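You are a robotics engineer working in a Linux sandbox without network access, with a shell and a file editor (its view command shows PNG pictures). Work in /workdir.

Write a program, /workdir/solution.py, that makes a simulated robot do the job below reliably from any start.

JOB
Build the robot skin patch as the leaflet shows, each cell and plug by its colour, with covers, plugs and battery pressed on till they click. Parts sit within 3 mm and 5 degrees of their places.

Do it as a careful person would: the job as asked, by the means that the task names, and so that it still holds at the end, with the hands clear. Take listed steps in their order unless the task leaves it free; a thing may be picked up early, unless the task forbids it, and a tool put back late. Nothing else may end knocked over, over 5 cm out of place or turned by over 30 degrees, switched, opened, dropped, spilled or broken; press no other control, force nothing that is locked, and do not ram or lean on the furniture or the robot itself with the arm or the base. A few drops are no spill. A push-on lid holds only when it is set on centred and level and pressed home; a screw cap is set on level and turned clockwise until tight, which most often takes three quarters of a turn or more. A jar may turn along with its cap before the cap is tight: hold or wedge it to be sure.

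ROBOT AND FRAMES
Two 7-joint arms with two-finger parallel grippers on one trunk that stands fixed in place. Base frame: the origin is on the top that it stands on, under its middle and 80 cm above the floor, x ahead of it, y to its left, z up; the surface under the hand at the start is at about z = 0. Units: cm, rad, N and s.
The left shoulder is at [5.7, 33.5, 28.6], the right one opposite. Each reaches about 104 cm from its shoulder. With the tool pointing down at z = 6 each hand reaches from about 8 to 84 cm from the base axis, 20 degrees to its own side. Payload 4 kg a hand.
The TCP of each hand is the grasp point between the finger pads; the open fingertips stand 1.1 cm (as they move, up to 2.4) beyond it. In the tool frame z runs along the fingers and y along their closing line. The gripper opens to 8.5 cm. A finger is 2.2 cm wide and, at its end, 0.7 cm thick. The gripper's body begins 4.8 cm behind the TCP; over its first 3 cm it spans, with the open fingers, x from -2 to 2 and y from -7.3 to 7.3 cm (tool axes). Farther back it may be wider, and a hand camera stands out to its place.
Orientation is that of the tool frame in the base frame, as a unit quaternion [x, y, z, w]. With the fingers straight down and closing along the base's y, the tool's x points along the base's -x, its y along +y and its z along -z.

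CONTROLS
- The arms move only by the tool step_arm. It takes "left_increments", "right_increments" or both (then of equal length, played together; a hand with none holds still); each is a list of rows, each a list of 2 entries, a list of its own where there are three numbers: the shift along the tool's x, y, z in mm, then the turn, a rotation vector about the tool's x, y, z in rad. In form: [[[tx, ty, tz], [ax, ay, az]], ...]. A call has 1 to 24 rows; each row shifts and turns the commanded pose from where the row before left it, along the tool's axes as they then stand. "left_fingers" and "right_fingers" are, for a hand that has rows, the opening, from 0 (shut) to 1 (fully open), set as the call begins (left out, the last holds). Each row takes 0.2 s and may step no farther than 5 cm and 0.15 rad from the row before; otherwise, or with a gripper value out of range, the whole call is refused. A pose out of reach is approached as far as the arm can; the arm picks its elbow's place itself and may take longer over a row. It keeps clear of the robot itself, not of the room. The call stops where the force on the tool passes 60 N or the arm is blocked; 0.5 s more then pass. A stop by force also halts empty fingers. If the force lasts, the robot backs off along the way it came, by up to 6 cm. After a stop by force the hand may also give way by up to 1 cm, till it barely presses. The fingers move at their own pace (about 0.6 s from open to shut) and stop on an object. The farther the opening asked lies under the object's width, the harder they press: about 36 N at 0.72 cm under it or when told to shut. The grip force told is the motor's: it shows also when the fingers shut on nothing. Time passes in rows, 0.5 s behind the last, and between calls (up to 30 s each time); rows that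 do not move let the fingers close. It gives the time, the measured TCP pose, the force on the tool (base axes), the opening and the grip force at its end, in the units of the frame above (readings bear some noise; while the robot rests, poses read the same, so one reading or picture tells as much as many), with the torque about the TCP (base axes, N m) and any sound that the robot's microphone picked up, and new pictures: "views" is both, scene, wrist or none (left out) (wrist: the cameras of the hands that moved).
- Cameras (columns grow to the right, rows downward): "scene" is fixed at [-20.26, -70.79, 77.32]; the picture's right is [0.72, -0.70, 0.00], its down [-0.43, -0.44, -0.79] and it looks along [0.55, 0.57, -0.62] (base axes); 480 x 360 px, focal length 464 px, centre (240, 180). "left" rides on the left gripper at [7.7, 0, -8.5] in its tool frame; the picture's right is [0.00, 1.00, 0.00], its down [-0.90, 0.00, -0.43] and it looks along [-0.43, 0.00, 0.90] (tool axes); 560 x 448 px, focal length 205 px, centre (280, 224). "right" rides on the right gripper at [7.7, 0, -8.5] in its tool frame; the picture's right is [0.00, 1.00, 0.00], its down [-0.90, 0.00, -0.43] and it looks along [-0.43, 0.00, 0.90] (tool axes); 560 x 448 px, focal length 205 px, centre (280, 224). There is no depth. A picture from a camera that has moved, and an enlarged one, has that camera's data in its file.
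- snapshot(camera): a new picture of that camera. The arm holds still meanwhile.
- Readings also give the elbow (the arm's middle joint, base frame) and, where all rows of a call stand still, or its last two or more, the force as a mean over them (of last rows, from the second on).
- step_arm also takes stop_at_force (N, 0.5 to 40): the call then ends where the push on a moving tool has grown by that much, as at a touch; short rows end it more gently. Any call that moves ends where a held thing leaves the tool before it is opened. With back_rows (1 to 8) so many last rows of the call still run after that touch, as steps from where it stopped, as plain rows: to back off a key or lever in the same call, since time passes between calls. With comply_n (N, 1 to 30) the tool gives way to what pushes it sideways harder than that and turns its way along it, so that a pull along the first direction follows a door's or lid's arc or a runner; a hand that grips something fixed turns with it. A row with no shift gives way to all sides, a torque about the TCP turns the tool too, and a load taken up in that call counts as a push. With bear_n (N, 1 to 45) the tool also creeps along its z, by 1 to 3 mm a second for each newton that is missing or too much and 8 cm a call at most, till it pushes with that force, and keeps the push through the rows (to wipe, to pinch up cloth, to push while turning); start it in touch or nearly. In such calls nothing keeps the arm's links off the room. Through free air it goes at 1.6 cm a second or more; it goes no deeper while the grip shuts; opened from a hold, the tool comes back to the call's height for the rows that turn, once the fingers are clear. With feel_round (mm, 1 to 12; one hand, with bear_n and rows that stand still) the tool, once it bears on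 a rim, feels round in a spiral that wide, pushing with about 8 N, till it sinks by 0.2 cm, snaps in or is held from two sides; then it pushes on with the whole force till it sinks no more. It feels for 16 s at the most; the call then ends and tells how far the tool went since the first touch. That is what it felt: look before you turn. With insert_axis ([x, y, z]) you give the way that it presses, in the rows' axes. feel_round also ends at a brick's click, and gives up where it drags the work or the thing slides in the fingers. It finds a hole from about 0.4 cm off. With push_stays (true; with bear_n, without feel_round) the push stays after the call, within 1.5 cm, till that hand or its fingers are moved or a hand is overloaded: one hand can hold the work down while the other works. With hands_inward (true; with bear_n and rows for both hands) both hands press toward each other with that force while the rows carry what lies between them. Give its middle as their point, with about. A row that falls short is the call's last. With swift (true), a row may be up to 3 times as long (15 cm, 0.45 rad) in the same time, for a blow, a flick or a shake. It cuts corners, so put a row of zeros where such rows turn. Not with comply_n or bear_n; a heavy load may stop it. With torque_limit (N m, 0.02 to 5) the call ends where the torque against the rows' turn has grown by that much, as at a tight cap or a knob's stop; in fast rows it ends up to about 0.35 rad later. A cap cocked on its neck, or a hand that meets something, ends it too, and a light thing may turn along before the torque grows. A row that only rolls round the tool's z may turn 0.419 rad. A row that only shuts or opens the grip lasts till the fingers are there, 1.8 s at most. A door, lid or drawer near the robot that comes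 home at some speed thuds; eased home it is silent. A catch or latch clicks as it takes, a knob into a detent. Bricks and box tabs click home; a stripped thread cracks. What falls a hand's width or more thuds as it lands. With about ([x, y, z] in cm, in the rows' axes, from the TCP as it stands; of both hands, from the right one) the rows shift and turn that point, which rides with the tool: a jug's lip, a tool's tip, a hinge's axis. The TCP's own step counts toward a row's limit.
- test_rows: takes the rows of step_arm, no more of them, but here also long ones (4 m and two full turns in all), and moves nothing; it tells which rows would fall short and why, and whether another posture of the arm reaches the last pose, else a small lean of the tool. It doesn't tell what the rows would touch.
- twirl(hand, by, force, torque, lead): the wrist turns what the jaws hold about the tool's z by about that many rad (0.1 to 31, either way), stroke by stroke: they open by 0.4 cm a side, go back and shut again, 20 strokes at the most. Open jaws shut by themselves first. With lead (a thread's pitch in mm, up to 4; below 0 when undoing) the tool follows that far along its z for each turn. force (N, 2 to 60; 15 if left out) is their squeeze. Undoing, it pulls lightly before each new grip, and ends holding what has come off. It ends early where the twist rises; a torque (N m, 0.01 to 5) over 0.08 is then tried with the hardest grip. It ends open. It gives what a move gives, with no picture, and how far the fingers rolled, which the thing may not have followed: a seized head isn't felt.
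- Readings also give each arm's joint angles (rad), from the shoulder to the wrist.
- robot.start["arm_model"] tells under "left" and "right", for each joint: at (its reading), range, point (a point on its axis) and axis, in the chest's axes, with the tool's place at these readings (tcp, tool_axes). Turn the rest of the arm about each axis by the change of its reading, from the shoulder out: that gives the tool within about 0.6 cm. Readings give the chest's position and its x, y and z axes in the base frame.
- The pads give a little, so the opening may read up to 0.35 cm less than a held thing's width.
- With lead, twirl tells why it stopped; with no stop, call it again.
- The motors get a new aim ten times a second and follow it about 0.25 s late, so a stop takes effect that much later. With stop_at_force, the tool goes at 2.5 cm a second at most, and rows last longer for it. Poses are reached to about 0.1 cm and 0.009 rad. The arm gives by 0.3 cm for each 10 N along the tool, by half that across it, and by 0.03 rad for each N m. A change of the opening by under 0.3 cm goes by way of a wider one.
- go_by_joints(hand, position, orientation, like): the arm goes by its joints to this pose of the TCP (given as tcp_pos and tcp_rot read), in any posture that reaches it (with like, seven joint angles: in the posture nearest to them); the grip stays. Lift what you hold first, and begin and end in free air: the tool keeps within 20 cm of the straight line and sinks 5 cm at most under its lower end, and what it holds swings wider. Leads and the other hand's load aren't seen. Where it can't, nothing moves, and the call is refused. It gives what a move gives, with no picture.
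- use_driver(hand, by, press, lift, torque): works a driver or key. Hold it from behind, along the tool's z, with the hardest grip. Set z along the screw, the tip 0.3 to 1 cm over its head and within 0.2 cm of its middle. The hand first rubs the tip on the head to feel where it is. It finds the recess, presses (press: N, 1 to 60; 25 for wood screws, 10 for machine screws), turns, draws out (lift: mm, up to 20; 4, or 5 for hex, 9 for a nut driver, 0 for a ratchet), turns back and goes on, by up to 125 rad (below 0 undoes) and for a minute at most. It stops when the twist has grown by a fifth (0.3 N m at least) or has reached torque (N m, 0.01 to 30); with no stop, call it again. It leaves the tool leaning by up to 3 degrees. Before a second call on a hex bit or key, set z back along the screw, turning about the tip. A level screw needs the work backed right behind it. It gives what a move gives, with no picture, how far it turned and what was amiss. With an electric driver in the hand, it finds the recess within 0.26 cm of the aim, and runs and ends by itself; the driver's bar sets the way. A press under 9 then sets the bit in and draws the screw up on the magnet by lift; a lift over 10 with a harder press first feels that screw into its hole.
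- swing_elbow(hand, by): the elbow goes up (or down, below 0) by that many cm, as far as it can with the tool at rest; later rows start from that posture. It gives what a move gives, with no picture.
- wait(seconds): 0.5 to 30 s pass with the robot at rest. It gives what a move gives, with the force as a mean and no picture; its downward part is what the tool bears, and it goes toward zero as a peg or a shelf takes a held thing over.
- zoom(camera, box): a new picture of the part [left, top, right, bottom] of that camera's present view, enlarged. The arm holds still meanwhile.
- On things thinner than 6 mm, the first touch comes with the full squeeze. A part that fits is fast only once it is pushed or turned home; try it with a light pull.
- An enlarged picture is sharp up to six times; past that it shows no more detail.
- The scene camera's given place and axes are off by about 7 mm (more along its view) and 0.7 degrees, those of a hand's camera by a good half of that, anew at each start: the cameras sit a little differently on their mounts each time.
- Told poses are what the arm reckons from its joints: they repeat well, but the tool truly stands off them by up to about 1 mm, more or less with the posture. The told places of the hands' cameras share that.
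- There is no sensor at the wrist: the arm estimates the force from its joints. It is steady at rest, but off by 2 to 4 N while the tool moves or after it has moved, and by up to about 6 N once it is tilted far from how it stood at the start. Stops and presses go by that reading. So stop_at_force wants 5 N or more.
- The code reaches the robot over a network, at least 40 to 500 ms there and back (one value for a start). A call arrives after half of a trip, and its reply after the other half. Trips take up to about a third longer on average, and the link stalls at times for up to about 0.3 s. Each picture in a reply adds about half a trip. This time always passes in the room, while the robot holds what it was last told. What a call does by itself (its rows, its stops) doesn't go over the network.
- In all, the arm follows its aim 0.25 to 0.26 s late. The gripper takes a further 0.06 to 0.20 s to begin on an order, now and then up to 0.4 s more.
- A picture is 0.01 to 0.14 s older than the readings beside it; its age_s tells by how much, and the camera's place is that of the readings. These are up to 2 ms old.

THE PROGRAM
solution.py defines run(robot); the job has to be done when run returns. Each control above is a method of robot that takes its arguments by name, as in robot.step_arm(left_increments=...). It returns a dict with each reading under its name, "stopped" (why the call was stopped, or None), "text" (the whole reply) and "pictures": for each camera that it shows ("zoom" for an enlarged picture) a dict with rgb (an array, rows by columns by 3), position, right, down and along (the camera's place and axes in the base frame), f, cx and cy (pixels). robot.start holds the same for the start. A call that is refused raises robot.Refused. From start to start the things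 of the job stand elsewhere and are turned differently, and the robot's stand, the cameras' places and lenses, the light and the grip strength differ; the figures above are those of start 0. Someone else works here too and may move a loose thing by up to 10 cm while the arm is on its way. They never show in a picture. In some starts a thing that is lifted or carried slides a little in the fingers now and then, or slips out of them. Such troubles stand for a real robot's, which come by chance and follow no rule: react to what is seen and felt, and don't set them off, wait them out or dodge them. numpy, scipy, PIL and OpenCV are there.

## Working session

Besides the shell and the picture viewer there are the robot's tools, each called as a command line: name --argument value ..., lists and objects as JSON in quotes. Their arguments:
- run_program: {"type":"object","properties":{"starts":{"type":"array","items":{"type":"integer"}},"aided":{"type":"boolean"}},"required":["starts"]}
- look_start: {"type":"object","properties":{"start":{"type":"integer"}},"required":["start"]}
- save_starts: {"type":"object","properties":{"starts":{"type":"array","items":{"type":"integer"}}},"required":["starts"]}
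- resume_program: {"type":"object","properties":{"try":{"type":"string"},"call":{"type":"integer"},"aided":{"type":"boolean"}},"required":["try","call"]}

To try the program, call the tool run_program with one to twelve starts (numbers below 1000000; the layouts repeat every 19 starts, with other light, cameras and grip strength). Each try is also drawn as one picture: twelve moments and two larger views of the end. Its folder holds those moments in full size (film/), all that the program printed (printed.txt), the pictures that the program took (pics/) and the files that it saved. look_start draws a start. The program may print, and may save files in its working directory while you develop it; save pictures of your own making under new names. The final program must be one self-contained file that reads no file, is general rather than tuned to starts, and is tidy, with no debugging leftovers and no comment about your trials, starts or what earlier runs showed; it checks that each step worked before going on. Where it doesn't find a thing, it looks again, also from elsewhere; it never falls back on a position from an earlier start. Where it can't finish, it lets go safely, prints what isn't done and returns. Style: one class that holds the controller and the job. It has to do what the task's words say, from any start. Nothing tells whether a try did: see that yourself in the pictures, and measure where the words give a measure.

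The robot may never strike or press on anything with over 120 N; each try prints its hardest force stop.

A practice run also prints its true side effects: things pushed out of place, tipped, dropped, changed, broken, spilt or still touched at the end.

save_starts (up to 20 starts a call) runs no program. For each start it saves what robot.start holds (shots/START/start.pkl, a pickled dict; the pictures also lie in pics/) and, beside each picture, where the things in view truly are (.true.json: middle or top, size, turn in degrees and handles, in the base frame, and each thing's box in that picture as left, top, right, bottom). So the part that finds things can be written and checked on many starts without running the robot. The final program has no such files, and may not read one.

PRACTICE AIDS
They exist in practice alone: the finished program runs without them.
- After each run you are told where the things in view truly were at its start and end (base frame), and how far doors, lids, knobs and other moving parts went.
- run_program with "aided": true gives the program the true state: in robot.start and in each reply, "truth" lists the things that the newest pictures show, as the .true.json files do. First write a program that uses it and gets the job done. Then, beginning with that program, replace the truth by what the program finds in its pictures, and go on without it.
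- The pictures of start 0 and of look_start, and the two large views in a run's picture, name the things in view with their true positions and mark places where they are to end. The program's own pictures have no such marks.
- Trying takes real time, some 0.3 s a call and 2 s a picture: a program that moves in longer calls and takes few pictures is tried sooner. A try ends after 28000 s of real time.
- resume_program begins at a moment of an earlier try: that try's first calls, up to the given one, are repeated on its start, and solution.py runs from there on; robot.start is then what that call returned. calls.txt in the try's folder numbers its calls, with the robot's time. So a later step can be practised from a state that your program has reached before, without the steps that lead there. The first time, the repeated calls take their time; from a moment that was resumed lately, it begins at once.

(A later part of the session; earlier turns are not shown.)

```bash
cd /workdir; cat src/exp2.py src/exp3.py src/expx.py; cat t1.py t7.py; ls runs/010_start3 runs/006_start11; cat runs/010_start3/log.txt | cut -c1-150
```

```text
CORR={'left':pose([-0.012,0.146,0.117],np.radians([-0.03,0.19,0.05])),'right':pose([-0.178,0.107,-0.468],np.radians([-0.37,-0.31,-0.11]))}
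def tip(w): return 1.1+np.sqrt(5.75**2-(3.7-(8.53-w)/2)**2)-4.4
def fingers(w):
    return [solid((rectangle(2.2,1.4)+[0,s*(w/2+.7)],tip(w)-6),(rectangle(2.2,1.4)+[0,s*(w/2+.7)],tip(w))) for s in (-1,1)]
class Y(X):
    def say(s,*a): print(*a,file=s.f)
    def state(s,h,tag):
        l=s.last; t=l['text']
        extra=[ln for ln in t.split('\n') if not any(ln.startswith(k) for k in ('t:','left_','right_','chest'))]
        s.say(tag,l['t'],l[h+'_tcp_pos'],l[h+'_contact_force'],l[h+'_ft_torque'],l[h+'_grip_width'],l[h+'_gripper_force'],l['stopped'],extra)
    def view(s,h,P,k,tag):
        s.shot(h,P,k,tag); return make_view(s.log[-1]['pic'],CORR[h],[(mat(s.last,h),fingers(s.last[h+'_grip_width']))])
    def rows(s,h,d,n,zeros=0,**kw):
        R=mat(s.last,h)[:3,:3]
        s.last=s.r.step_arm(**{h+'_increments':[[(R.T@np.array(d)*10/n).tolist(),[0,0,0]]]*n+[[[0,0,0],[0,0,0]]]*zeros},**kw)
    def do(s,h,name,model,T,w,hd,tilt,gz,target,hd2,ref=None,blockers=(),hover=1.2,press=(15,30,40)):
        s.say('=====',name)
        G=T@tool_down([0,0,gz],hd,tilt)@pose([0,0,-tip(w)])
        s.jump(h,shifted(G,[0,0,10])); s.go(h,shifted(G,[0,0,5]),**{h+'_fingers':(w+1)/8.5}); s.wait(); s.state(h,'above')
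        v=s.view(h,T[:3,3]+[0,0,1],4 if name!='hub' else 2.2,name+' pre')
        T2,sc=fit([v],model,T,.4,leeway([.5,.5,.1],[.02,.02,.1])); s.say('fit',np.round(T2[:3,3]-T[:3,3],2),np.round(turn_of(T2@inv(T)),3),sc)
        G=T2@inv(T)@G; s.go(h,G,stop_at_force=8); s.state(h,'down'); s.go(h,G); s.state(h,'down2')
        s.rows(h,[0,0,0],1,**{h+'_fingers':0}); s.state(h,'shut')
        H=inv(mat(s.last,h))@T2
        s.go(h,shifted(G,[0,0,7])); s.wait(); s.state(h,'lifted')
        v=s.view(h,(mat(s.last,h)@H)[:3,3]+[0,0,1],4 if name!='hub' else 1.8,name+' held')
        T3,sc=fit([v],model,mat(s.last,h)@H,.3,leeway(.3,.05)); H2=inv(mat(s.last,h))@T3; s.say('held',np.round(H2[:3,3]-H[:3,3],3),np.round(turn_of(H2@inv(H)),3),sc); H=H2
        P=s.C[h]@target@spin(hd2)@inv(H)
        s.go(h,shifted(P,[0,0,7])); s.go(h,shifted(P,[0,0,hover+2])); s.wait(); s.state(h,'hover')
        s.say('j',s.last[h+'_joint angles'])
        for k in range(2):
            tool=mat(s.last,h)
            v=s.view(h,(tool@H)[:3,3]+[0,0,1],4 if name!='hub' else 1.8,name+' held2')
            T3,sc=fit([v],model,tool@H,.2,leeway(.3,.05)); H2=inv(tool)@T3; s.say('held',np.round(H2[:3,3]-H[:3,3],3),np.round(turn_of(H2@inv(H)),3),sc); H=H2
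            v=s.view(h,None,1.75,name+' target')
            if ref is None:
                C,sc=fit([v],CARRIER,s.C[h],.3,leeway(.3,[.005,.005,.02]),[(T3,model.solids)]+list(blockers)); s.say('carrier',np.round(C[:3,3],3),np.round(np.degrees(turn_of(C)),2),sc)
            else:
                C,sc=fit([v],HUB,s.C[h]@ref,.3,leeway(.3,[.005,.005,.02]),[(T3,model.solids)]+list(blockers)); C=C@inv(ref); s.say('hub',np.round(C[:3,3],3),np.round(np.degrees(turn_of(C)),2),sc)
            P=C@target@spin(hd2)@inv(H)
            s.go(h,shifted(P,[0,0,hover]),zeros=2); s.go(h,shifted(P,[0,0,hover]),zeros=2); s.wait(); s.state(h,'aligned')
        s.rows(h,[0,0,-hover-.3],10,stop_at_force=7); s.state(h,'in'); s.say('to go',np.round(mat(s.last,h)[:3,3]-P[:3,3],2))
        s.wait(); s.state(h,'rest')
        for F in press:
            s.rows(h,[0,0,0],6,bear_n=F); s.state(h,'bear%d'%F); s.say('to go',np.round(mat(s.last,h)[:3,3]-P[:3,3],2))
        s.wait(); s.state(h,'rest')
        s.view(h,P[:3,3]-[0,0,2],4,name+' pressed')
        s.rows(h,[0,0,0],1,**{h+'_fingers':(w+.6)/8.5}); s.state(h,'open')
        s.rows(h,[0,0,8],4); s.wait(); s.state(h,'up'); s.view(h,None,1.75,name+' after')
def run(robot):
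    x=Y(robot); x.f=open('log.txt','w'); pi=np.pi; rad=np.radians
    x.C={'left':pose([28.13,2.556,1.5],[0,0,rad(-89.4)]),'right':pose([28.225,2.848,1.5],[0,0,rad(-89.3)])}
    park=lambda h,s: x.jump(h,tool_down([32,40*s,30],2.0*s))
    try:
        park('right',-1)
        x.do('left','cell',CELL,pose([38.42,29.04,.6],[0,0,rad(-89.5)]),3,pi/2,0,.6,pose([*SEATS[1],0]),0,press=(8,15))
        park('left',1)
        x.do('right','cover',COVER,pose([37.41,-26.44,.55],[0,0,rad(-93.5)]),4.18,pi/2,0,1.0,pose([*SEATS[1],0]),0,hover=2.2,press=(8,15,22,30,40))
        x.do('right','hub',HUB,pose([22.79,-24.54,.59],[0,0,rad(-6.9)]),4,pi/2,0.3,.95,pose([*HUB_POCKET,0]),0,press=(8,15))
        x.do('right','battery',BATTERY,pose([21.52,-35.19,.55],[0,0,rad(-150)]),3,pi,0.45,1.1,pose([*BATTERY_POCKET,0]),0,press=(8,15,22,30,40))
        park('right',-1)
        x.do('left','black',PLUGS['black'],pose([24.64,22.77,.6]),1.7,-.5,0.2,1.6,pose([*HUB_POCKET+[0,3.21],.7]),.5,ref=pose([*HUB_POCKET,0]),hover=1.5,press=(8,15,22,30))
    except Exception as e:
        import traceback; traceback.print_exc()
    pickle.dump(x.log,open('exp2.pkl','wb')); x.f.close()

CORR={'left':pose([-0.012,0.146,0.117],np.radians([-0.03,0.19,0.05])),'right':pose([-0.178,0.107,-0.468],np.radians([-0.37,-0.31,-0.11]))}
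def tip(w): return 1.1+np.sqrt(5.75**2-(3.7-(8.53-w)/2)**2)-4.4
def fingers(w):
    return [solid((rectangle(2.2,1.4)+[0,s*(w/2+.7)],tip(w)-6),(rectangle(2.2,1.4)+[0,s*(w/2+.7)],tip(w))) for s in (-1,1)]
class Y(X):
    def say(s,*a): print(*a,file=s.f)
    def state(s,h,tag):
        l=s.last; t=l['text']
        extra=[ln for ln in t.split('\n') if ln.startswith('heard')]
        s.say(tag,l['t'],l[h+'_tcp_pos'],l[h+'_contact_force'],l[h+'_ft_torque'],l[h+'_grip_width'],l[h+'_gripper_force'],(l['stopped'] or '')[:20],extra)
    def view(s,h,P,k,tag):
        s.shot(h,P,k,tag); return make_view(s.log[-1]['pic'],CORR[h],[(mat(s.last,h),fingers(s.last[h+'_grip_width']))])
    def rows(s,h,d,n,zeros=0,**kw):
        R=mat(s.last,h)[:3,:3]
        s.last=s.r.step_arm(**{h+'_increments':[[(R.T@np.array(d)*10/n).tolist(),[0,0,0]]]*n+[[[0,0,0],[0,0,0]]]*zeros},**kw)
    def do(s,h,name,model,T,w,hd,tilt,gz,target,hd2,ref=None,blockers=(),hover=1.2,press=(15,30,40)):
        s.say('=====',name)
        G=T@tool_down([0,0,gz],hd,tilt)@pose([0,0,-tip(w)])
        s.jump(h,shifted(G,[0,0,10])); s.go(h,shifted(G,[0,0,5]),**{h+'_fingers':(w+1)/8.5}); s.wait(); s.state(h,'above')
        v=s.view(h,T[:3,3]+[0,0,1],4 if name!='hub' else 2.2,name+' pre')
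        T2,sc=fit([v],model,T,.4,leeway([.5,.5,.1],[.02,.02,.1])); s.say('fit',np.round(T2[:3,3]-T[:3,3],2),np.round(turn_of(T2@inv(T)),3),sc)
        G=T2@inv(T)@G; s.go(h,G,stop_at_force=8); s.state(h,'down'); s.go(h,G); s.state(h,'down2')
        s.rows(h,[0,0,0],1,**{h+'_fingers':0}); s.state(h,'shut')
        H=inv(mat(s.last,h))@T2
        s.go(h,shifted(G,[0,0,7])); s.wait(); s.state(h,'lifted')
        v=s.view(h,(mat(s.last,h)@H)[:3,3]+[0,0,1],4 if name!='hub' else 1.8,name+' held')
        T3,sc=fit([v],model,mat(s.last,h)@H,.3,leeway(.3,.05)); H2=inv(mat(s.last,h))@T3; s.say('held',np.round(H2[:3,3]-H[:3,3],3),np.round(turn_of(H2@inv(H)),3),sc); H=H2
        P=s.C[h]@target@spin(hd2)@inv(H)
        s.go(h,shifted(P,[0,0,7])); s.go(h,shifted(P,[0,0,hover+2])); s.wait(); s.state(h,'hover')
        s.say('j',s.last[h+'_joint angles'])
        for k in range(2):
            tool=mat(s.last,h)
            v=s.view(h,(tool@H)[:3,3]+[0,0,1],4 if name!='hub' else 1.8,name+' held2')
            T3,sc=fit([v],model,tool@H,.2,leeway(.3,.05)); H2=inv(tool)@T3; s.say('held',np.round(H2[:3,3]-H[:3,3],3),np.round(turn_of(H2@inv(H)),3),sc); H=H2
            v=s.view(h,None,1.75,name+' target')
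            if ref is None:
                C,sc=fit([v],CARRIER,s.C[h],.3,leeway(.3,[.005,.005,.02]),[(T3,model.solids)]+list(blockers)); s.say('carrier',np.round(C[:3,3],3),np.round(np.degrees(turn_of(C)),2),sc)
            else:
                C,sc=fit([v],HUB,s.C[h]@ref,.3,leeway(.3,[.005,.005,.02]),[(T3,model.solids)]+list(blockers)); C=C@inv(ref); s.say('hub',np.round(C[:3,3],3),np.round(np.degrees(turn_of(C)),2),sc)
            P=C@target@spin(hd2)@inv(H)
            s.go(h,shifted(P,[0,0,hover]),zeros=2); s.go(h,shifted(P,[0,0,hover]),zeros=2); s.wait(); s.state(h,'aligned')
        s.rows(h,[0,0,-hover-.3],10,stop_at_force=7); s.state(h,'in'); s.say('to go',np.round(mat(s.last,h)[:3,3]-P[:3,3],2))
        s.wait(); s.state(h,'rest')
        for F in press:
            s.rows(h,[0,0,0],6,bear_n=F); s.state(h,'bear%d'%F); s.say('to go',np.round(mat(s.last,h)[:3,3]-P[:3,3],2))
        s.wait(); s.state(h,'rest')
        s.view(h,P[:3,3]-[0,0,2],4,name+' pressed')
        s.rows(h,[0,0,0],1,**{h+'_fingers':(w+.6)/8.5}); s.state(h,'open')
        if name in ('cover','battery','black'):
            for rep in range(2):
                s.rows(h,[0,0,0],1,**{h+'_fingers':0}); s.state(h,'reshut')
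                if rep==0:
                    for k in range(5): s.rows(h,[0,0,.12],1); s.state(h,'pull')
                    s.rows(h,[0,0,0],6,bear_n=15); s.state(h,'bear15')
                else:
                    s.rows(h,[0,0,0],6,bear_n=22); s.state(h,'bear22')
                s.rows(h,[0,0,0],1,**{h+'_fingers':(w+.6)/8.5}); s.state(h,'open')
        s.rows(h,[0,0,8],4); s.wait(); s.state(h,'up'); s.view(h,None,1.75,name+' after')
def run(robot):
    x=Y(robot); x.f=open('log.txt','w'); pi=np.pi; rad=np.radians
    x.C={'left':pose([28.13,2.556,1.5],[0,0,rad(-89.4)]),'right':pose([28.225,2.848,1.5],[0,0,rad(-89.3)])}
    park=lambda h,s: x.jump(h,tool_down([32,40*s,30],2.0*s))
    try:
        park('right',-1)
        h='left'; c=tool_down([35,20,15],0); x.jump(h,c); x.wait(); rng=np.random.default_rng(0)
        for k in range(24):
            d=rng.normal(size=3)*(2 if k<8 or k>17 else .06); d=np.clip(d,-2.5,2.5); c=c@pose(d)
            x.last=robot.step_arm(left_increments=[[(d*10).tolist(),[0,0,0]]]+[[[0,0,0],[0,0,0]]]*(k%3)); e0=mat(x.last,h)[:3,3]-c[:3,3]; x.wait()
            x.say('track',k%3,np.round(c[:3,:3]@d,2),np.round(e0,2),np.round(mat(x.last,h)[:3,3]-c[:3,3],2),np.round(turn_of(mat(x.last,h)@inv(c)),3))
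        x.do('left','cell',CELL,pose([38.42,29.04,.6],[0,0,rad(-89.5)]),3,pi/2,0,.6,pose([*SEATS[1],0]),0,press=(4,6,10))
        park('left',1)
        x.do('right','cover',COVER,pose([37.41,-26.44,.55],[0,0,rad(-93.5)]),4.18,pi/2,0,1.0,pose([*SEATS[1],0]),0,hover=2.2,press=(12,))
        x.do('right','hub',HUB,pose([22.79,-24.54,.59],[0,0,rad(-6.9)]),4,pi/2,0.3,.95,pose([*HUB_POCKET,0]),0,press=(4,6,10))
        x.do('right','battery',BATTERY,pose([21.52,-35.19,.55],[0,0,rad(-150)]),3,pi,0.45,1.1,pose([*BATTERY_POCKET,0]),0,press=(12,))
        park('right',-1)
        x.do('left','black',PLUGS['black'],pose([24.64,22.77,.6]),1.7,-.5,0.2,1.6,pose([*HUB_POCKET+[0,3.21],.7]),.5,ref=pose([*HUB_POCKET,0]),hover=1.5,press=(10,12,15))
    except Exception as e:
        import traceback; traceback.print_exc()
    pickle.dump(x.log,open('exp2.pkl','wb')); x.f.close()
import pickle
def mat(rep,h):
    T=np.eye(4); T[:3,:3]=Rotation.from_quat(rep[h+'_tcp_rot']).as_matrix(); T[:3,3]=rep[h+'_tcp_pos']; return T
def ik(h,T):
    S=np.array([6,33 if h=='left' else -33,28.58]); L1,L2,L3=42.08,31.43,30.95
    w=T[:3,3]-L3*T[:3,2]-S; d=np.linalg.norm(w)
    a4=np.arccos(np.clip((d*d-L1*L1-L2*L2)/(2*L1*L2),-1,1)); a1=np.arctan2(w[1],w[0])
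    a2=np.arccos(w[2]/d)-np.arctan2(L2*np.sin(a4),L1+L2*np.cos(a4))
    R=(inv(spin(a1)@lean(a2+a4))@T@spin(np.pi))[:3,:3]
    a5,a6,a7=Rotation.from_matrix(R).as_euler('ZYZ')
    s=1 if h=='left' else -1
    return np.array([-s*a1,a2,0,a4,s*a5,a6,s*a7])
class X:
    def __init__(s,r): s.r=r; s.last=r.start; s.log=[]
    def jump(s,h,T,like=None):
        q=ik(h,T) if like is None else like
        t=s.last['t']
        s.last=s.r.go_by_joints(hand=h,position=T[:3,3].tolist(),orientation=Rotation.from_matrix(T[:3,:3]).as_quat().tolist(),like=list(map(float,q)))
        print('jump',h,round(s.last['t']-t,1),np.round(gap(mat(s.last,h),T),3),np.round(s.last[h+'_joint angles']-q,2),file=s.f)
    def go(s,h,T,zeros=1,**kw):
        A=mat(s.last,h); d,a=gap(A,T); n=int(max(1,np.ceil(d/4),np.ceil(a/.13))); rv=turn_of(inv(A)@T); rows=[]
        for k in range(n):
            R=(A@pose(turn=rv*k/n))[:3,:3]; rows.append([(R.T@(T[:3,3]-A[:3,3])/n*10).tolist(),(rv/n).tolist()])
        rows+=[[[0,0,0],[0,0,0]]]*zeros
        s.last=s.r.step_arm(**{h+'_increments':rows},**kw)
        print('go',h,round(d,2),np.round(mat(s.last,h)[:3,3]-T[:3,3],2),np.round(turn_of(mat(s.last,h)@inv(T)),3),s.last['stopped'],file=s.f)
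    def wait(s,t=.5): s.last=s.r.wait(seconds=t)
    def shot(s,h,P=None,k=6,tag=''):
        if P is None: box=[120,0,440,256] if k==1.75 else [0,0,560,448]
        else:
            q=apply(inv(mat(s.last,h)@pose([7.7,0,-8.45],[-.349,-.349,1.543])),P); u=280+205*q[0]/q[2]; v=224+205*q[1]/q[2]
            w,hh=560/k,448/k; l=min(max(u-w/2,0),560-w); t=min(max(v-hh/2,0),448-hh); box=[l,t,l+w,t+hh]
        pic=s.r.zoom(camera=h,box=box)['pictures']['zoom']
        s.log.append(dict(hand=h,tag=tag,pic=pic,move={k:v for k,v in s.last.items() if k not in('pictures','truth')}))
from dev import *
print([ (t['name'],t) for t in load(0).get('truth',[])][:1])
SE=[np.array([-4,0.])]+[np.array([-4,0.])+5.6*np.array([np.cos(a),np.sin(a)]) for a in np.arange(6)*np.pi/3]
def carrier(r=.8,w=.4,hy=2.775,by=-6.775,hx=9.2,pitch=5.6,g=.8):
    SE=[np.array([-4,0.])]+[np.array([-4,0.])+pitch*np.array([np.cos(a),np.sin(a)]) for a in np.arange(6)*np.pi/3]
    ms=[mark(ngon(r,20)+s,0) for s in SE]+[mark(ngon(g,20)+[hx,hy],0),mark(ngon(g,20)+[hx,by],0)]
    for i in range(7):
        for j in range(i):
            if np.linalg.norm(SE[i]-SE[j])<6:
                d=SE[i]-SE[j]; e=mark(rectangle(1.0,w),0,.24); e=e[np.abs(e[:,3])>.5]
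                ms.append(moved_edges(e,pose(np.r_[(SE[i]+SE[j])/2,0],[0,0,np.arctan2(d[1],d[0])])))
    return Record(solids=[],edges=np.vstack(ms))
m=carrier()
tr=json.load(open(glob.glob('shots/0/pics/*scene.true.json')[0])); print(str(tr)[:400])
C=pose([28.1,2.6,1.5],[0,0,np.radians(-90)])
corrs={}
for h,idx in (('left',range(0,7)),('right',range(7,14))):
    vs=[mk(L[i]['pic']) for i in idx]; Ts=[]
    for v in vs:
        t=time.time(); T,s=fit([v],m,C,1.0,leeway(1,.1)); T,s=fit([v],m,T,.3,leeway(1,.1)); Ts.append(T)
        print(h,np.round(T[:3,3],2),np.round(np.degrees(turn_of(T)),2),round(s,2),round(time.time()-t,2))
    for sel in ([0,1,2,3,4],[0,3,4],[0,1,2,3,4,5,6]):
        P=np.c_[np.array(SE+[[9.2,2.775],[9.2,-6.775]]),np.zeros(9)]
        def res(x):
            corr=pose(x[:3],x[3:6]); Cc=pose([x[6],x[7],1.42],[0,0,x[8]])
            return np.r_[np.concatenate([(apply(vs[i].pose@corr@vs[i].back@Ts[i],P)-apply(Cc,P)).ravel() for i in sel])/.06,x[:3]/.4,x[3:6]/.008]
        r=least_squares(res,np.r_[np.zeros(6),28,2.6,-1.57]); print(sel,np.round(r.x[:3],3),np.round(np.degrees(r.x[3:6]),2),np.round(r.x[6:8],3),np.round(np.degrees(r.x[8]),2),np.round(np.std(r.fun)*.06,3))
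    corrs[h]=pose(r.x[:3],r.x[3:6])
pickle.dump(corrs,open('tmp/corr0.pkl','wb'))
from dev import *
C=pose([28.1,2.6,DECK],[0,0,-1.57]); steps=leaflet_steps(['purple','green','orange','green','green','purple','orange'])
t=time.time(); slabs=[(apply(C,at_height(PLATE,0))[:,:2],WALLS),(rectangle(20,25)+[32,32],.6),(rectangle(20,25)+[32,-28],.6)]
rel=make_relief(slabs,[],44); print('relief',time.time()-t)
def show(kind,start,goal,rel):
    t=time.time(); tab=grip_table(kind); t1=time.time(); p=plan_move(kind,tab,start,goal,rel,['left','right'])
    print(kind.name,len(tab[1]),round(t1-t,2),round(time.time()-t1,2),end=' ')
    if p is None: print(None); return
    G=inv(start)@p.pick; tipc=apply(G,[[1.1,0,fingertip(kind.width)],[-1.1,0,fingertip(kind.width)]])
    print(p.hand,round(p.cost,2),'tips z',tipc[:,2].round(2),'tilt',np.degrees(np.arccos(-p.pick[2,2])).round(),np.degrees(np.arccos(-p.place[2,2])).round(),'cam',p.pick[2,0].round(2),posture(p.hand,p.pick).round(2),posture(p.hand,p.place).round(2))
show(CELLS['green'],pose([38,29,.6]),C@steps[0][1].pose,rel)
show(CELLS['green'],pose([22,38,.6]),C@steps[0][1].pose,rel)
show(COVER,pose([41,-29,.6]),C@steps[1][1].pose,rel)
built=[Record(kind=s.kind,pose=C@s.pose) for s in steps[0][:6]+steps[1][:6]]
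show(COVER,pose([35,-29,.6]),C@steps[1][6].pose,make_relief(slabs,built,44))
built=[Record(kind=s.kind,pose=C@s.pose) for s in steps[1]]
rel=make_relief(slabs,built,44)
for x,y,a in ((22.7,-24.7,-7),(18.4,-35.9,-1),(14.9,-21.9,-59),(15.1,-24.4,-94),(19.6,-31.4,79),(19.4,-28.9,120),(23.8,-33.4,-176)): show(HUB,pose([x,y,.6],[0,0,np.radians(a)]),C@steps[2][0].pose,rel)
rel=make_relief(slabs,built+[Record(kind=HUB,pose=C@steps[2][0].pose)],44)
show(PLUGS['red'],pose([19,30,0]),C@steps[3][0].pose,rel)
for a in range(8): show(PLUGS['yellow'],pose([17,28,.85],[0,0,a*np.pi/4])@lean(np.pi/2)@pose([0,0,-1.8]),C@steps[3][1].pose,rel)
runs/006_start11:
calls.txt
film
film.png
pics
printed.txt
solution.py
survey.pkl

runs/010_start3:
calls.txt
film
film.png
log.txt
pics
printed.txt
solution.py
stations.pkl
step_arm 4.2 None [33.96, 39.99, 34.05] [46.27, -48.38, 28.1] [ 1.2 -0.3  1.2  1.8  0.3  1.4  3.1] [ 0.2  0.4  0.8  1.6 -0.3  1.3 -2.5]
go_by_joints 13.9 None [25.95, 53.99, 25.98] [46.28, -48.38, 28.1] [-0.4  0.   0.4  2.   0.   1.1  0. ] [ 0.2  0.4  0.8  1.6 -0.3  1.3 -2.5]
step_arm 15.7 None [25.96, 53.99, 25.98] [33.95, -40.04, 34.01] [-0.4  0.   0.4  2.   0.   1.1  0. ] [ 0.5 -0.1  0.7  1.8  0.1  1.4 -3. ]
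go_by_joints 25.2 None [25.96, 53.99, 25.99] [26.04, -54.03, 26.03] [-0.4  0.   0.4  2.   0.   1.1  0. ] [-0.2  0.   0.6  2.   0.   1.1  0. ]
step_arm 27.8 None [28.06, 57.97, 24.0] [26.04, -54.02, 26.02] [-0.5  0.1  0.4  1.9 -0.1  1.1  0.9] [-0.2  0.   0.6  2.   0.   1.1  0. ]
True
step_arm 30.2 None [27.97, 43.98, 24.02] [26.04, -54.02, 26.03] [-0.3 -0.1  0.2  2.2  0.   1.   0.5] [-0.2  0.   0.6  2.   0.   1.1  0. ]
True
step_arm 33.0 None [28.03, 28.02, 24.07] [26.04, -54.02, 26.03] [-0.  -0.1 -0.2  2.2 -0.   1.1 -0.2] [-0.2  0.   0.6  2.   0.   1.1  0. ]
True
step_arm 35.5 None [28.03, 12.03, 24.07] [26.04, -54.02, 26.03] [ 0.3  0.1 -0.5  2.   0.1  1.1 -0.8] [-0.2  0.   0.6  2.   0.   1.1  0. ]
True
step_arm 37.6 None [28.03, -0.05, 24.08] [26.03, -54.03, 26.03] [ 0.6  0.3 -0.6  1.7  0.2  1.1 -1.2] [-0.2  0.   0.6  2.   0.   1.1  0. ]
True
step_arm 42.5 None [25.97, 54.02, 26.04] [26.04, -54.02, 26.03] [-0.4  0.   0.4  2.  -0.   1.1  0. ] [-0.2  0.   0.6  2.   0.   1.1  0. ]
step_arm 45.1 None [25.99, 54.02, 26.04] [27.99, -57.99, 24.04] [-0.4  0.   0.4  2.  -0.   1.1  0. ] [-0.3  0.1  0.6  2.  -0.1  1.1  1. ]
True
step_arm 47.5 None [25.98, 54.02, 26.04] [27.95, -43.95, 23.97] [-0.4  0.   0.4  2.  -0.   1.1  0. ] [-0.1 -0.1  0.4  2.2  0.   1.1  0.4]
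True
step_arm 50.2 None [25.99, 54.02, 26.04] [27.95, -28.01, 24.03] [-0.4  0.   0.4  2.  -0.   1.1  0. ] [ 0.2 -0.1 -0.   2.2 -0.   1.1 -0.2]
True
step_arm 52.8 None [25.98, 54.03, 26.04] [27.92, -11.94, 24.03] [-0.4  0.   0.4  2.  -0.   1.1  0. ] [ 0.4  0.1 -0.3  2.   0.   1.1 -0.8]
True
step_arm 54.9 None [25.98, 54.03, 26.04] [28.02, 0.04, 24.01] [-0.4  0.   0.4  2.  -0.   1.1  0. ] [ 0.7  0.3 -0.4  1.7  0.1  1.1 -1.1]
True
step_arm 59.7 None [25.99, 54.01, 26.03] [25.91, -54.07, 25.98] [-0.4  0.   0.4  2.  -0.   1.1  0. ] [-0.3  0.   0.6  2.  -0.   1.1  0. ]
```

run_program --starts '[0,1,2,4,5,6,7,8,9]'

```text
start 0: the program ran to its end; ended at 72 s after 34 calls; force stops 0; side effects: none; picture: runs/011_start0/film.png
truly, at the start (base frame, cm): skin carrier middle [28.1, 2.6, 1.0], turned -90.0 degrees; range cell middle [27.5, 33.3, 1.5], turned 5.0 degrees; force cell middle [38.4, 29.1, 1.5], turned -90.0 degrees; heat cell middle [33.7, 46.0, 1.5], turned -104.0 degrees; force cell middle [27.7, 41.9, 1.5], turned -175.0 degrees; force cell middle [29.2, 27.9, 1.5], turned -89.0 degrees; range cell middle [38.3, 35.9, 1.5], turned -90.0 degrees; heat cell middle [33.3, 21.7, 1.5], turned -97.0 degrees; skin hub middle [22.7, -24.7, 1.5], turned -7.0 degrees; cell cover middle [40.8, -17.8, 1.4], turned -12.0 degrees; cell cover middle [37.3, -26.6, 1.5], turned -94.0 degrees; cell cover middle [38.6, -34.8, 1.5], turned -70.0 degrees; cell cover middle [36.0, -43.1, 1.5], turned 67.0 degrees; cell cover middle [30.3, -19.1, 1.5], turned -94.0 degrees; cell cover middle [29.8, -26.1, 1.5], turned -94.0 degrees; cell cover middle [29.3, -33.1, 1.5], turned -94.0 degrees
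truly, at the end (base frame, cm): skin carrier middle [28.1, 2.6, 1.0], turned -90.0 degrees; range cell middle [27.5, 33.3, 1.5], turned 5.0 degrees; force cell middle [38.4, 29.1, 1.5], turned -90.0 degrees; heat cell middle [33.7, 46.0, 1.5], turned -104.0 degrees; force cell middle [27.7, 41.9, 1.5], turned -175.0 degrees; force cell middle [29.2, 27.9, 1.5], turned -89.0 degrees; range cell middle [38.3, 35.9, 1.5], turned -90.0 degrees; heat cell middle [33.3, 21.7, 1.5], turned -97.0 degrees; skin hub middle [22.7, -24.7, 1.5], turned -7.0 degrees; cell cover middle [40.8, -17.8, 1.4], turned -12.0 degrees; cell cover middle [37.3, -26.6, 1.5], turned -94.0 degrees; cell cover middle [38.6, -34.8, 1.5], turned -70.0 degrees; cell cover middle [36.0, -43.1, 1.5], turned 67.0 degrees; cell cover middle [30.3, -19.1, 1.5], turned -94.0 degrees; cell cover middle [29.8, -26.1, 1.5], turned -94.0 degrees; cell cover middle [29.3, -33.1, 1.5], turned -94.0 degrees

start 1: the program ran to its end; ended at 68 s after 32 calls; force stops 0; side effects: none; picture: runs/011_start1/film.png
truly, at the start (base frame, cm): skin carrier middle [26.3, 0.4, 1.0], turned 1.0 degrees; range cell middle [31.2, 34.9, 1.5], turned -90.0 degrees; force cell middle [36.4, 21.5, 1.5], turned -96.0 degrees; heat cell middle [37.2, 46.8, 1.2], turned -13.0 degrees; force cell middle [34.2, 40.2, 1.5], turned -38.0 degrees; force cell middle [30.8, 24.5, 1.5], turned -150.0 degrees; range cell middle [38.0, 34.9, 1.5], turned -90.0 degrees; heat cell middle [39.0, 16.3, 1.3], turned -62.0 degrees; skin hub middle [21.4, -22.8, 1.5], turned -8.0 degrees; cell cover middle [38.1, -17.2, 1.5], turned -95.0 degrees; cell cover middle [37.4, -24.1, 1.5], turned -95.0 degrees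; cell cover middle [38.2, -34.4, 1.5], turned -51.0 degrees; cell cover middle [36.2, -47.7, 0.9], turned -97.0 degrees; cell cover middle [30.6, -16.5, 1.5], turned -95.0 degrees; cell cover middle [29.9, -23.4, 1.5], turned -95.0 degrees; cell cover middle [29.3, -30.4, 1.5], turned -95.0 degrees
truly, at the end (base frame, cm): skin carrier middle [26.3, 0.4, 1.0], turned 1.0 degrees; range cell middle [31.2, 34.9, 1.5], turned -90.0 degrees; force cell middle [36.4, 21.5, 1.5], turned -96.0 degrees; heat cell middle [37.2, 46.8, 1.2], turned -13.0 degrees; force cell middle [34.2, 40.2, 1.5], turned -38.0 degrees; force cell middle [30.8, 24.5, 1.5], turned -150.0 degrees; range cell middle [38.0, 34.9, 1.5], turned -90.0 degrees; heat cell middle [39.0, 16.3, 1.3], turned -62.0 degrees; skin hub middle [21.4, -22.8, 1.5], turned -8.0 degrees; cell cover middle [38.1, -17.2, 1.5], turned -95.0 degrees; cell cover middle [37.4, -24.1, 1.5], turned -95.0 degrees; cell cover middle [38.2, -34.4, 1.5], turned -51.0 degrees; cell cover middle [36.2, -47.7, 0.9], turned -97.0 degrees; cell cover middle [30.6, -16.5, 1.5], turned -95.0 degrees; cell cover middle [29.9, -23.4, 1.5], turned -95.0 degrees; cell cover middle [29.3, -30.4, 1.5], turned -95.0 degrees

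start 2: the program ran to its end; ended at 65 s after 30 calls; force stops 0; side effects: none; picture: runs/011_start2/film.png
truly, at the start (base frame, cm): skin carrier middle [27.3, -4.4, 1.0], turned -96.0 degrees; range cell middle [29.7, 27.3, 1.5], turned -155.0 degrees; force cell middle [38.0, 23.1, 1.5], turned -90.0 degrees; heat cell middle [40.9, 36.0, 1.5], turned 147.0 degrees; force cell middle [34.3, 35.9, 1.5], turned 169.0 degrees; force cell middle [32.0, 14.9, 1.5], turned -109.0 degrees; range cell middle [38.0, 29.9, 1.5], turned -90.0 degrees; heat cell middle [40.6, 13.1, 1.5], turned -18.0 degrees; skin hub middle [19.2, -32.2, 1.4], turned 61.0 degrees; cell cover middle [38.2, -23.0, 1.5], turned -90.0 degrees; cell cover middle [38.2, -30.0, 1.5], turned -90.0 degrees; cell cover middle [38.2, -37.0, 1.5], turned -90.0 degrees; cell cover middle [29.0, -53.9, 0.9], turned -48.0 degrees; cell cover middle [30.7, -23.0, 1.5], turned -90.0 degrees; cell cover middle [30.7, -30.0, 1.5], turned -90.0 degrees; cell cover middle [30.7, -37.0, 1.5], turned -90.0 degrees
truly, at the end (base frame, cm): skin carrier middle [27.3, -4.4, 1.0], turned -96.0 degrees; range cell middle [29.7, 27.3, 1.5], turned -155.0 degrees; force cell middle [38.0, 23.1, 1.5], turned -90.0 degrees; heat cell middle [40.9, 36.0, 1.5], turned 147.0 degrees; force cell middle [34.3, 35.9, 1.5], turned 169.0 degrees; force cell middle [32.0, 14.9, 1.5], turned -109.0 degrees; range cell middle [38.0, 29.9, 1.5], turned -90.0 degrees; heat cell middle [40.6, 13.1, 1.5], turned -18.0 degrees; skin hub middle [19.2, -32.2, 1.4], turned 61.0 degrees; cell cover middle [38.2, -23.0, 1.5], turned -90.0 degrees; cell cover middle [38.2, -30.0, 1.5], turned -90.0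 degrees; cell cover middle [38.2, -37.0, 1.5], turned -90.0 degrees; cell cover middle [29.0, -53.9, 0.9], turned -48.0 degrees; cell cover middle [30.7, -23.0, 1.5], turned -90.0 degrees; cell cover middle [30.7, -30.0, 1.5], turned -90.0 degrees; cell cover middle [30.7, -37.0, 1.5], turned -90.0 degrees

start 4: the program ran to its end; ended at 71 s after 34 calls; force stops 0; side effects: none; picture: runs/011_start4/film.png
truly, at the start (base frame, cm): skin carrier middle [30.4, -7.3, 1.0], turned -86.0 degrees; range cell middle [31.2, 24.9, 1.5], turned -90.0 degrees; force cell middle [41.4, 17.8, 1.5], turned 11.0 degrees; heat cell middle [41.8, 36.9, 1.2], turned -19.0 degrees; force cell middle [31.2, 31.7, 1.5], turned -90.0 degrees; force cell middle [30.4, 15.8, 1.5], turned 5.0 degrees; range cell middle [36.3, 29.4, 1.5], turned 15.0 degrees; heat cell middle [35.7, 11.5, 1.5], turned 0.0 degrees; skin hub middle [21.1, -31.8, 1.5], turned -15.0 degrees; cell cover middle [38.0, -26.9, 1.5], turned -71.0 degrees; cell cover middle [37.0, -33.9, 1.5], turned -84.0 degrees; cell cover middle [39.6, -39.8, 1.5], turned -178.0 degrees; cell cover middle [37.7, -50.2, 1.5], turned 105.0 degrees; cell cover middle [28.8, -27.7, 1.5], turned -84.0 degrees; cell cover middle [29.5, -34.7, 1.5], turned -84.0 degrees; cell cover middle [30.3, -41.6, 1.5], turned -84.0 degrees
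truly, at the end (base frame, cm): skin carrier middle [30.4, -7.3, 1.0], turned -86.0 degrees; range cell middle [31.2, 24.9, 1.5], turned -90.0 degrees; force cell middle [41.4, 17.8, 1.5], turned 11.0 degrees; heat cell middle [41.8, 36.9, 1.2], turned -19.0 degrees; force cell middle [31.2, 31.7, 1.5], turned -90.0 degrees; force cell middle [30.4, 15.8, 1.5], turned 5.0 degrees; range cell middle [36.3, 29.4, 1.5], turned 15.0 degrees; heat cell middle [35.7, 11.5, 1.5], turned 0.0 degrees; skin hub middle [21.1, -31.8, 1.5], turned -15.0 degrees; cell cover middle [38.0, -26.9, 1.5], turned -71.0 degrees; cell cover middle [37.0, -33.9, 1.5], turned -84.0 degrees; cell cover middle [39.6, -39.8, 1.5], turned -178.0 degrees; cell cover middle [37.7, -50.2, 1.5], turned 105.0 degrees; cell cover middle [28.8, -27.7, 1.5], turned -84.0 degrees; cell cover middle [29.5, -34.7, 1.5], turned -84.0 degrees; cell cover middle [30.3, -41.6, 1.5], turned -84.0 degrees

start 5: the program ran to its end; ended at 68 s after 30 calls; force stops 0; side effects: none; picture: runs/011_start5/film.png
truly, at the start (base frame, cm): skin carrier middle [26.0, -5.8, 1.0], turned -175.0 degrees; range cell middle [31.1, 26.7, 1.5], turned 0.0 degrees; force cell middle [37.5, 16.2, 1.5], turned -53.0 degrees; heat cell middle [36.4, 38.5, 1.5], turned -87.0 degrees; force cell middle [28.9, 39.8, 1.5], turned 64.0 degrees; force cell middle [31.3, 15.9, 1.5], turned 165.0 degrees; range cell middle [37.1, 33.5, 1.5], turned 73.0 degrees; heat cell middle [38.9, 8.4, 0.9], turned -66.0 degrees; skin hub middle [19.1, -32.3, 1.4], turned -52.0 degrees; cell cover middle [39.8, -23.1, 1.5], turned -161.0 degrees; cell cover middle [38.1, -29.4, 1.5], turned -85.0 degrees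; cell cover middle [39.0, -39.9, 1.5], turned -160.0 degrees; cell cover middle [31.8, -55.0, 0.9], turned 118.0 degrees; cell cover middle [30.0, -23.1, 1.5], turned -85.0 degrees; cell cover middle [30.7, -30.1, 1.5], turned -85.0 degrees; cell cover middle [31.3, -37.1, 1.5], turned -85.0 degrees
truly, at the end (base frame, cm): skin carrier middle [26.0, -5.8, 1.0], turned -175.0 degrees; range cell middle [31.1, 26.7, 1.5], turned 0.0 degrees; force cell middle [37.5, 16.2, 1.5], turned -53.0 degrees; heat cell middle [36.4, 38.5, 1.5], turned -87.0 degrees; force cell middle [28.9, 39.8, 1.5], turned 64.0 degrees; force cell middle [31.3, 15.9, 1.5], turned 165.0 degrees; range cell middle [37.1, 33.5, 1.5], turned 73.0 degrees; heat cell middle [38.9, 8.4, 0.9], turned -66.0 degrees; skin hub middle [19.1, -32.3, 1.4], turned -52.0 degrees; cell cover middle [39.8, -23.1, 1.5], turned -161.0 degrees; cell cover middle [38.1, -29.4, 1.5], turned -85.0 degrees; cell cover middle [39.0, -39.9, 1.5], turned -160.0 degrees; cell cover middle [31.8, -55.0, 0.9], turned 118.0 degrees; cell cover middle [30.0, -23.1, 1.5], turned -85.0 degrees; cell cover middle [30.7, -30.1, 1.5], turned -85.0 degrees; cell cover middle [31.3, -37.1, 1.5], turned -85.0 degrees

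start 6: the program ran to its end; ended at 71 s after 34 calls; force stops 0; side effects: none; picture: runs/011_start6/film.png
truly, at the start (base frame, cm): skin carrier middle [28.9, 1.9, 1.0], turned -86.0 degrees; range cell middle [31.2, 34.9, 1.5], turned -90.0 degrees; force cell middle [33.3, 22.7, 1.5], turned -70.0 degrees; heat cell middle [42.3, 46.1, 1.3], turned -140.0 degrees; force cell middle [31.2, 41.7, 1.5], turned -90.0 degrees; force cell middle [31.2, 28.1, 1.5], turned -90.0 degrees; range cell middle [38.8, 29.8, 1.5], turned 40.0 degrees; heat cell middle [41.2, 18.6, 1.5], turned -70.0 degrees; skin hub middle [20.1, -29.6, 1.5], turned -120.0 degrees; cell cover middle [38.2, -18.0, 1.5], turned -90.0 degrees; cell cover middle [38.2, -25.0, 1.5], turned -90.0 degrees; cell cover middle [40.9, -35.3, 1.5], turned 92.0 degrees; cell cover middle [35.5, -43.4, 1.4], turned 103.0 degrees; cell cover middle [30.7, -18.0, 1.5], turned -90.0 degrees; cell cover middle [30.7, -25.0, 1.5], turned -90.0 degrees; cell cover middle [30.7, -32.0, 1.5], turned -90.0 degrees
truly, at the end (base frame, cm): skin carrier middle [28.9, 1.9, 1.0], turned -86.0 degrees; range cell middle [31.2, 34.9, 1.5], turned -90.0 degrees; force cell middle [33.3, 22.7, 1.5], turned -70.0 degrees; heat cell middle [42.3, 46.1, 1.3], turned -140.0 degrees; force cell middle [31.2, 41.7, 1.5], turned -90.0 degrees; force cell middle [31.2, 28.1, 1.5], turned -90.0 degrees; range cell middle [38.8, 29.8, 1.5], turned 40.0 degrees; heat cell middle [41.2, 18.6, 1.5], turned -70.0 degrees; skin hub middle [20.1, -29.6, 1.5], turned -120.0 degrees; cell cover middle [38.2, -18.0, 1.5], turned -90.0 degrees; cell cover middle [38.2, -25.0, 1.5], turned -90.0 degrees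; cell cover middle [40.9, -35.3, 1.5], turned 92.0 degrees; cell cover middle [35.5, -43.4, 1.4], turned 103.0 degrees; cell cover middle [30.7, -18.0, 1.5], turned -90.0 degrees; cell cover middle [30.7, -25.0, 1.5], turned -90.0 degrees; cell cover middle [30.7, -32.0, 1.5], turned -90.0 degrees

start 7: the program ran to its end; ended at 73 s after 34 calls; force stops 0; side effects: none; picture: runs/011_start7/film.png
truly, at the start (base frame, cm): skin carrier middle [28.0, 1.4, 1.0], turned -1.0 degrees; range cell middle [33.1, 35.3, 1.5], turned 95.0 degrees; force cell middle [38.0, 28.1, 1.5], turned -90.0 degrees; heat cell middle [39.2, 45.2, 1.5], turned 152.0 degrees; force cell middle [25.8, 45.2, 1.5], turned 67.0 degrees; force cell middle [31.2, 28.1, 1.5], turned -90.0 degrees; range cell middle [42.5, 38.7, 1.3], turned -171.0 degrees; heat cell middle [38.8, 16.1, 1.2], turned 93.0 degrees; skin hub middle [21.5, -27.6, 1.5], turned -46.0 degrees; cell cover middle [42.1, -18.9, 1.4], turned -179.0 degrees; cell cover middle [38.2, -25.0, 1.5], turned -90.0 degrees; cell cover middle [39.8, -33.8, 1.5], turned 145.0 degrees; cell cover middle [36.7, -41.2, 1.5], turned -121.0 degrees; cell cover middle [30.7, -18.0, 1.5], turned -90.0 degrees; cell cover middle [30.7, -25.0, 1.5], turned -90.0 degrees; cell cover middle [30.7, -32.0, 1.5], turned -90.0 degrees
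truly, at the end (base frame, cm): skin carrier middle [28.0, 1.4, 1.0], turned -1.0 degrees; range cell middle [33.1, 35.3, 1.5], turned 95.0 degrees; force cell middle [38.0, 28.1, 1.5], turned -90.0 degrees; heat cell middle [39.2, 45.2, 1.5], turned 152.0 degrees; force cell middle [31.2, 28.1, 1.5], turned -90.0 degrees; range cell middle [42.5, 38.7, 1.3], turned -171.0 degrees; heat cell middle [38.8, 16.1, 1.2], turned 93.0 degrees; skin hub middle [21.5, -27.6, 1.5], turned -46.0 degrees; cell cover middle [42.1, -18.9, 1.4], turned -179.0 degrees; cell cover middle [38.2, -25.0, 1.5], turned -90.0 degrees; cell cover middle [39.8, -33.8, 1.5], turned 145.0 degrees; cell cover middle [36.7, -41.2, 1.5], turned -121.0 degrees; cell cover middle [30.7, -18.0, 1.5], turned -90.0 degrees; cell cover middle [30.7, -25.0, 1.5], turned -90.0 degrees; cell cover middle [30.7, -32.0, 1.5], turned -90.0 degrees; lamp plug middle [21.3, 25.5, 2.3], turned -14.0 degrees

start 8: the program ran to its end; ended at 72 s after 30 calls; force stops 0; side effects: none; picture: runs/011_start8/film.png
truly, at the start (base frame, cm): skin carrier middle [31.0, 0.0, 1.0], turned -90.0 degrees; range cell middle [31.2, 34.9, 1.5], turned -90.0 degrees; force cell middle [38.0, 28.1, 1.5], turned -90.0 degrees; heat cell middle [36.2, 43.4, 1.5], turned -19.0 degrees; force cell middle [25.2, 46.7, 1.3], turned -168.0 degrees; force cell middle [32.4, 28.8, 1.5], turned -47.0 degrees; range cell middle [39.6, 33.4, 1.5], turned -2.0 degrees; heat cell middle [37.2, 18.8, 1.5], turned -54.0 degrees; skin hub middle [19.6, -31.4, 1.4], turned 79.0 degrees; cell cover middle [40.1, -21.2, 1.5], turned -81.0 degrees; cell cover middle [38.4, -27.7, 1.5], turned -87.0 degrees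; cell cover middle [38.7, -34.6, 1.5], turned -87.0 degrees; cell cover middle [31.5, -50.6, 0.9], turned -126.0 degrees; cell cover middle [32.1, -21.7, 1.5], turned 113.0 degrees; cell cover middle [30.9, -28.0, 1.5], turned -87.0 degrees; cell cover middle [32.6, -35.7, 1.5], turned 15.0 degrees
truly, at the end (base frame, cm): skin carrier middle [31.0, 0.0, 1.0], turned -90.0 degrees; range cell middle [31.2, 34.9, 1.5], turned -90.0 degrees; force cell middle [38.0, 28.1, 1.5], turned -90.0 degrees; heat cell middle [36.2, 43.4, 1.5], turned -19.0 degrees; force cell middle [25.2, 46.7, 1.3], turned -168.0 degrees; force cell middle [32.4, 28.8, 1.5], turned -47.0 degrees; range cell middle [39.6, 33.4, 1.5], turned -2.0 degrees; heat cell middle [37.2, 18.8, 1.5], turned -54.0 degrees; skin hub middle [19.6, -31.4, 1.4], turned 79.0 degrees; cell cover middle [40.1, -21.2, 1.5], turned -81.0 degrees; cell cover middle [38.4, -27.7, 1.5], turned -87.0 degrees; cell cover middle [38.7, -34.6, 1.5], turned -87.0 degrees; cell cover middle [31.5, -50.6, 0.9], turned -126.0 degrees; cell cover middle [32.1, -21.7, 1.5], turned 113.0 degrees; cell cover middle [30.9, -28.0, 1.5], turned -87.0 degrees; cell cover middle [32.6, -35.7, 1.5], turned 15.0 degrees

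start 9: the program ran to its end; ended at 75 s after 32 calls; force stops 0; side effects: none; picture: runs/011_start9/film.png
truly, at the start (base frame, cm): skin carrier middle [25.5, 0.8, 1.0], turned -165.0 degrees; range cell middle [34.0, 35.0, 1.5], turned 35.0 degrees; force cell middle [39.3, 27.8, 1.5], turned -89.0 degrees; heat cell middle [39.1, 41.4, 1.5], turned -89.0 degrees; force cell middle [32.3, 41.3, 1.5], turned -89.0 degrees; force cell middle [32.5, 25.1, 1.5], turned -129.0 degrees; range cell middle [39.2, 34.6, 1.5], turned -89.0 degrees; heat cell middle [39.4, 21.0, 1.5], turned -89.0 degrees; skin hub middle [20.0, -29.2, 1.5], turned -75.0 degrees; cell cover middle [38.2, -18.0, 1.5], turned -90.0 degrees; cell cover middle [38.2, -25.0, 1.5], turned -90.0 degrees; cell cover middle [38.2, -32.0, 1.5], turned -90.0 degrees; cell cover middle [40.1, -42.0, 1.4], turned 113.0 degrees; cell cover middle [30.7, -18.0, 1.5], turned -90.0 degrees; cell cover middle [31.9, -26.2, 1.5], turned -176.0 degrees; cell cover middle [30.7, -32.0, 1.5], turned -90.0 degrees
truly, at the end (base frame, cm): skin carrier middle [25.5, 0.8, 1.0], turned -165.0 degrees; range cell middle [34.0, 35.0, 1.5], turned 35.0 degrees; force cell middle [39.3, 27.8, 1.5], turned -89.0 degrees; heat cell middle [39.1, 41.4, 1.5], turned -89.0 degrees; force cell middle [32.3, 41.3, 1.5], turned -89.0 degrees; force cell middle [32.5, 25.1, 1.5], turned -129.0 degrees; range cell middle [39.2, 34.6, 1.5], turned -89.0 degrees; heat cell middle [39.4, 21.0, 1.5], turned -89.0 degrees; skin hub middle [20.0, -29.2, 1.5], turned -75.0 degrees; cell cover middle [38.2, -18.0, 1.5], turned -90.0 degrees; cell cover middle [38.2, -25.0, 1.5], turned -90.0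 degrees; cell cover middle [38.2, -32.0, 1.5], turned -90.0 degrees; cell cover middle [40.1, -42.0, 1.4], turned 113.0 degrees; cell cover middle [30.7, -18.0, 1.5], turned -90.0 degrees; cell cover middle [31.9, -26.2, 1.5], turned -176.0 degrees; cell cover middle [30.7, -32.0, 1.5], turned -90.0 degrees
```

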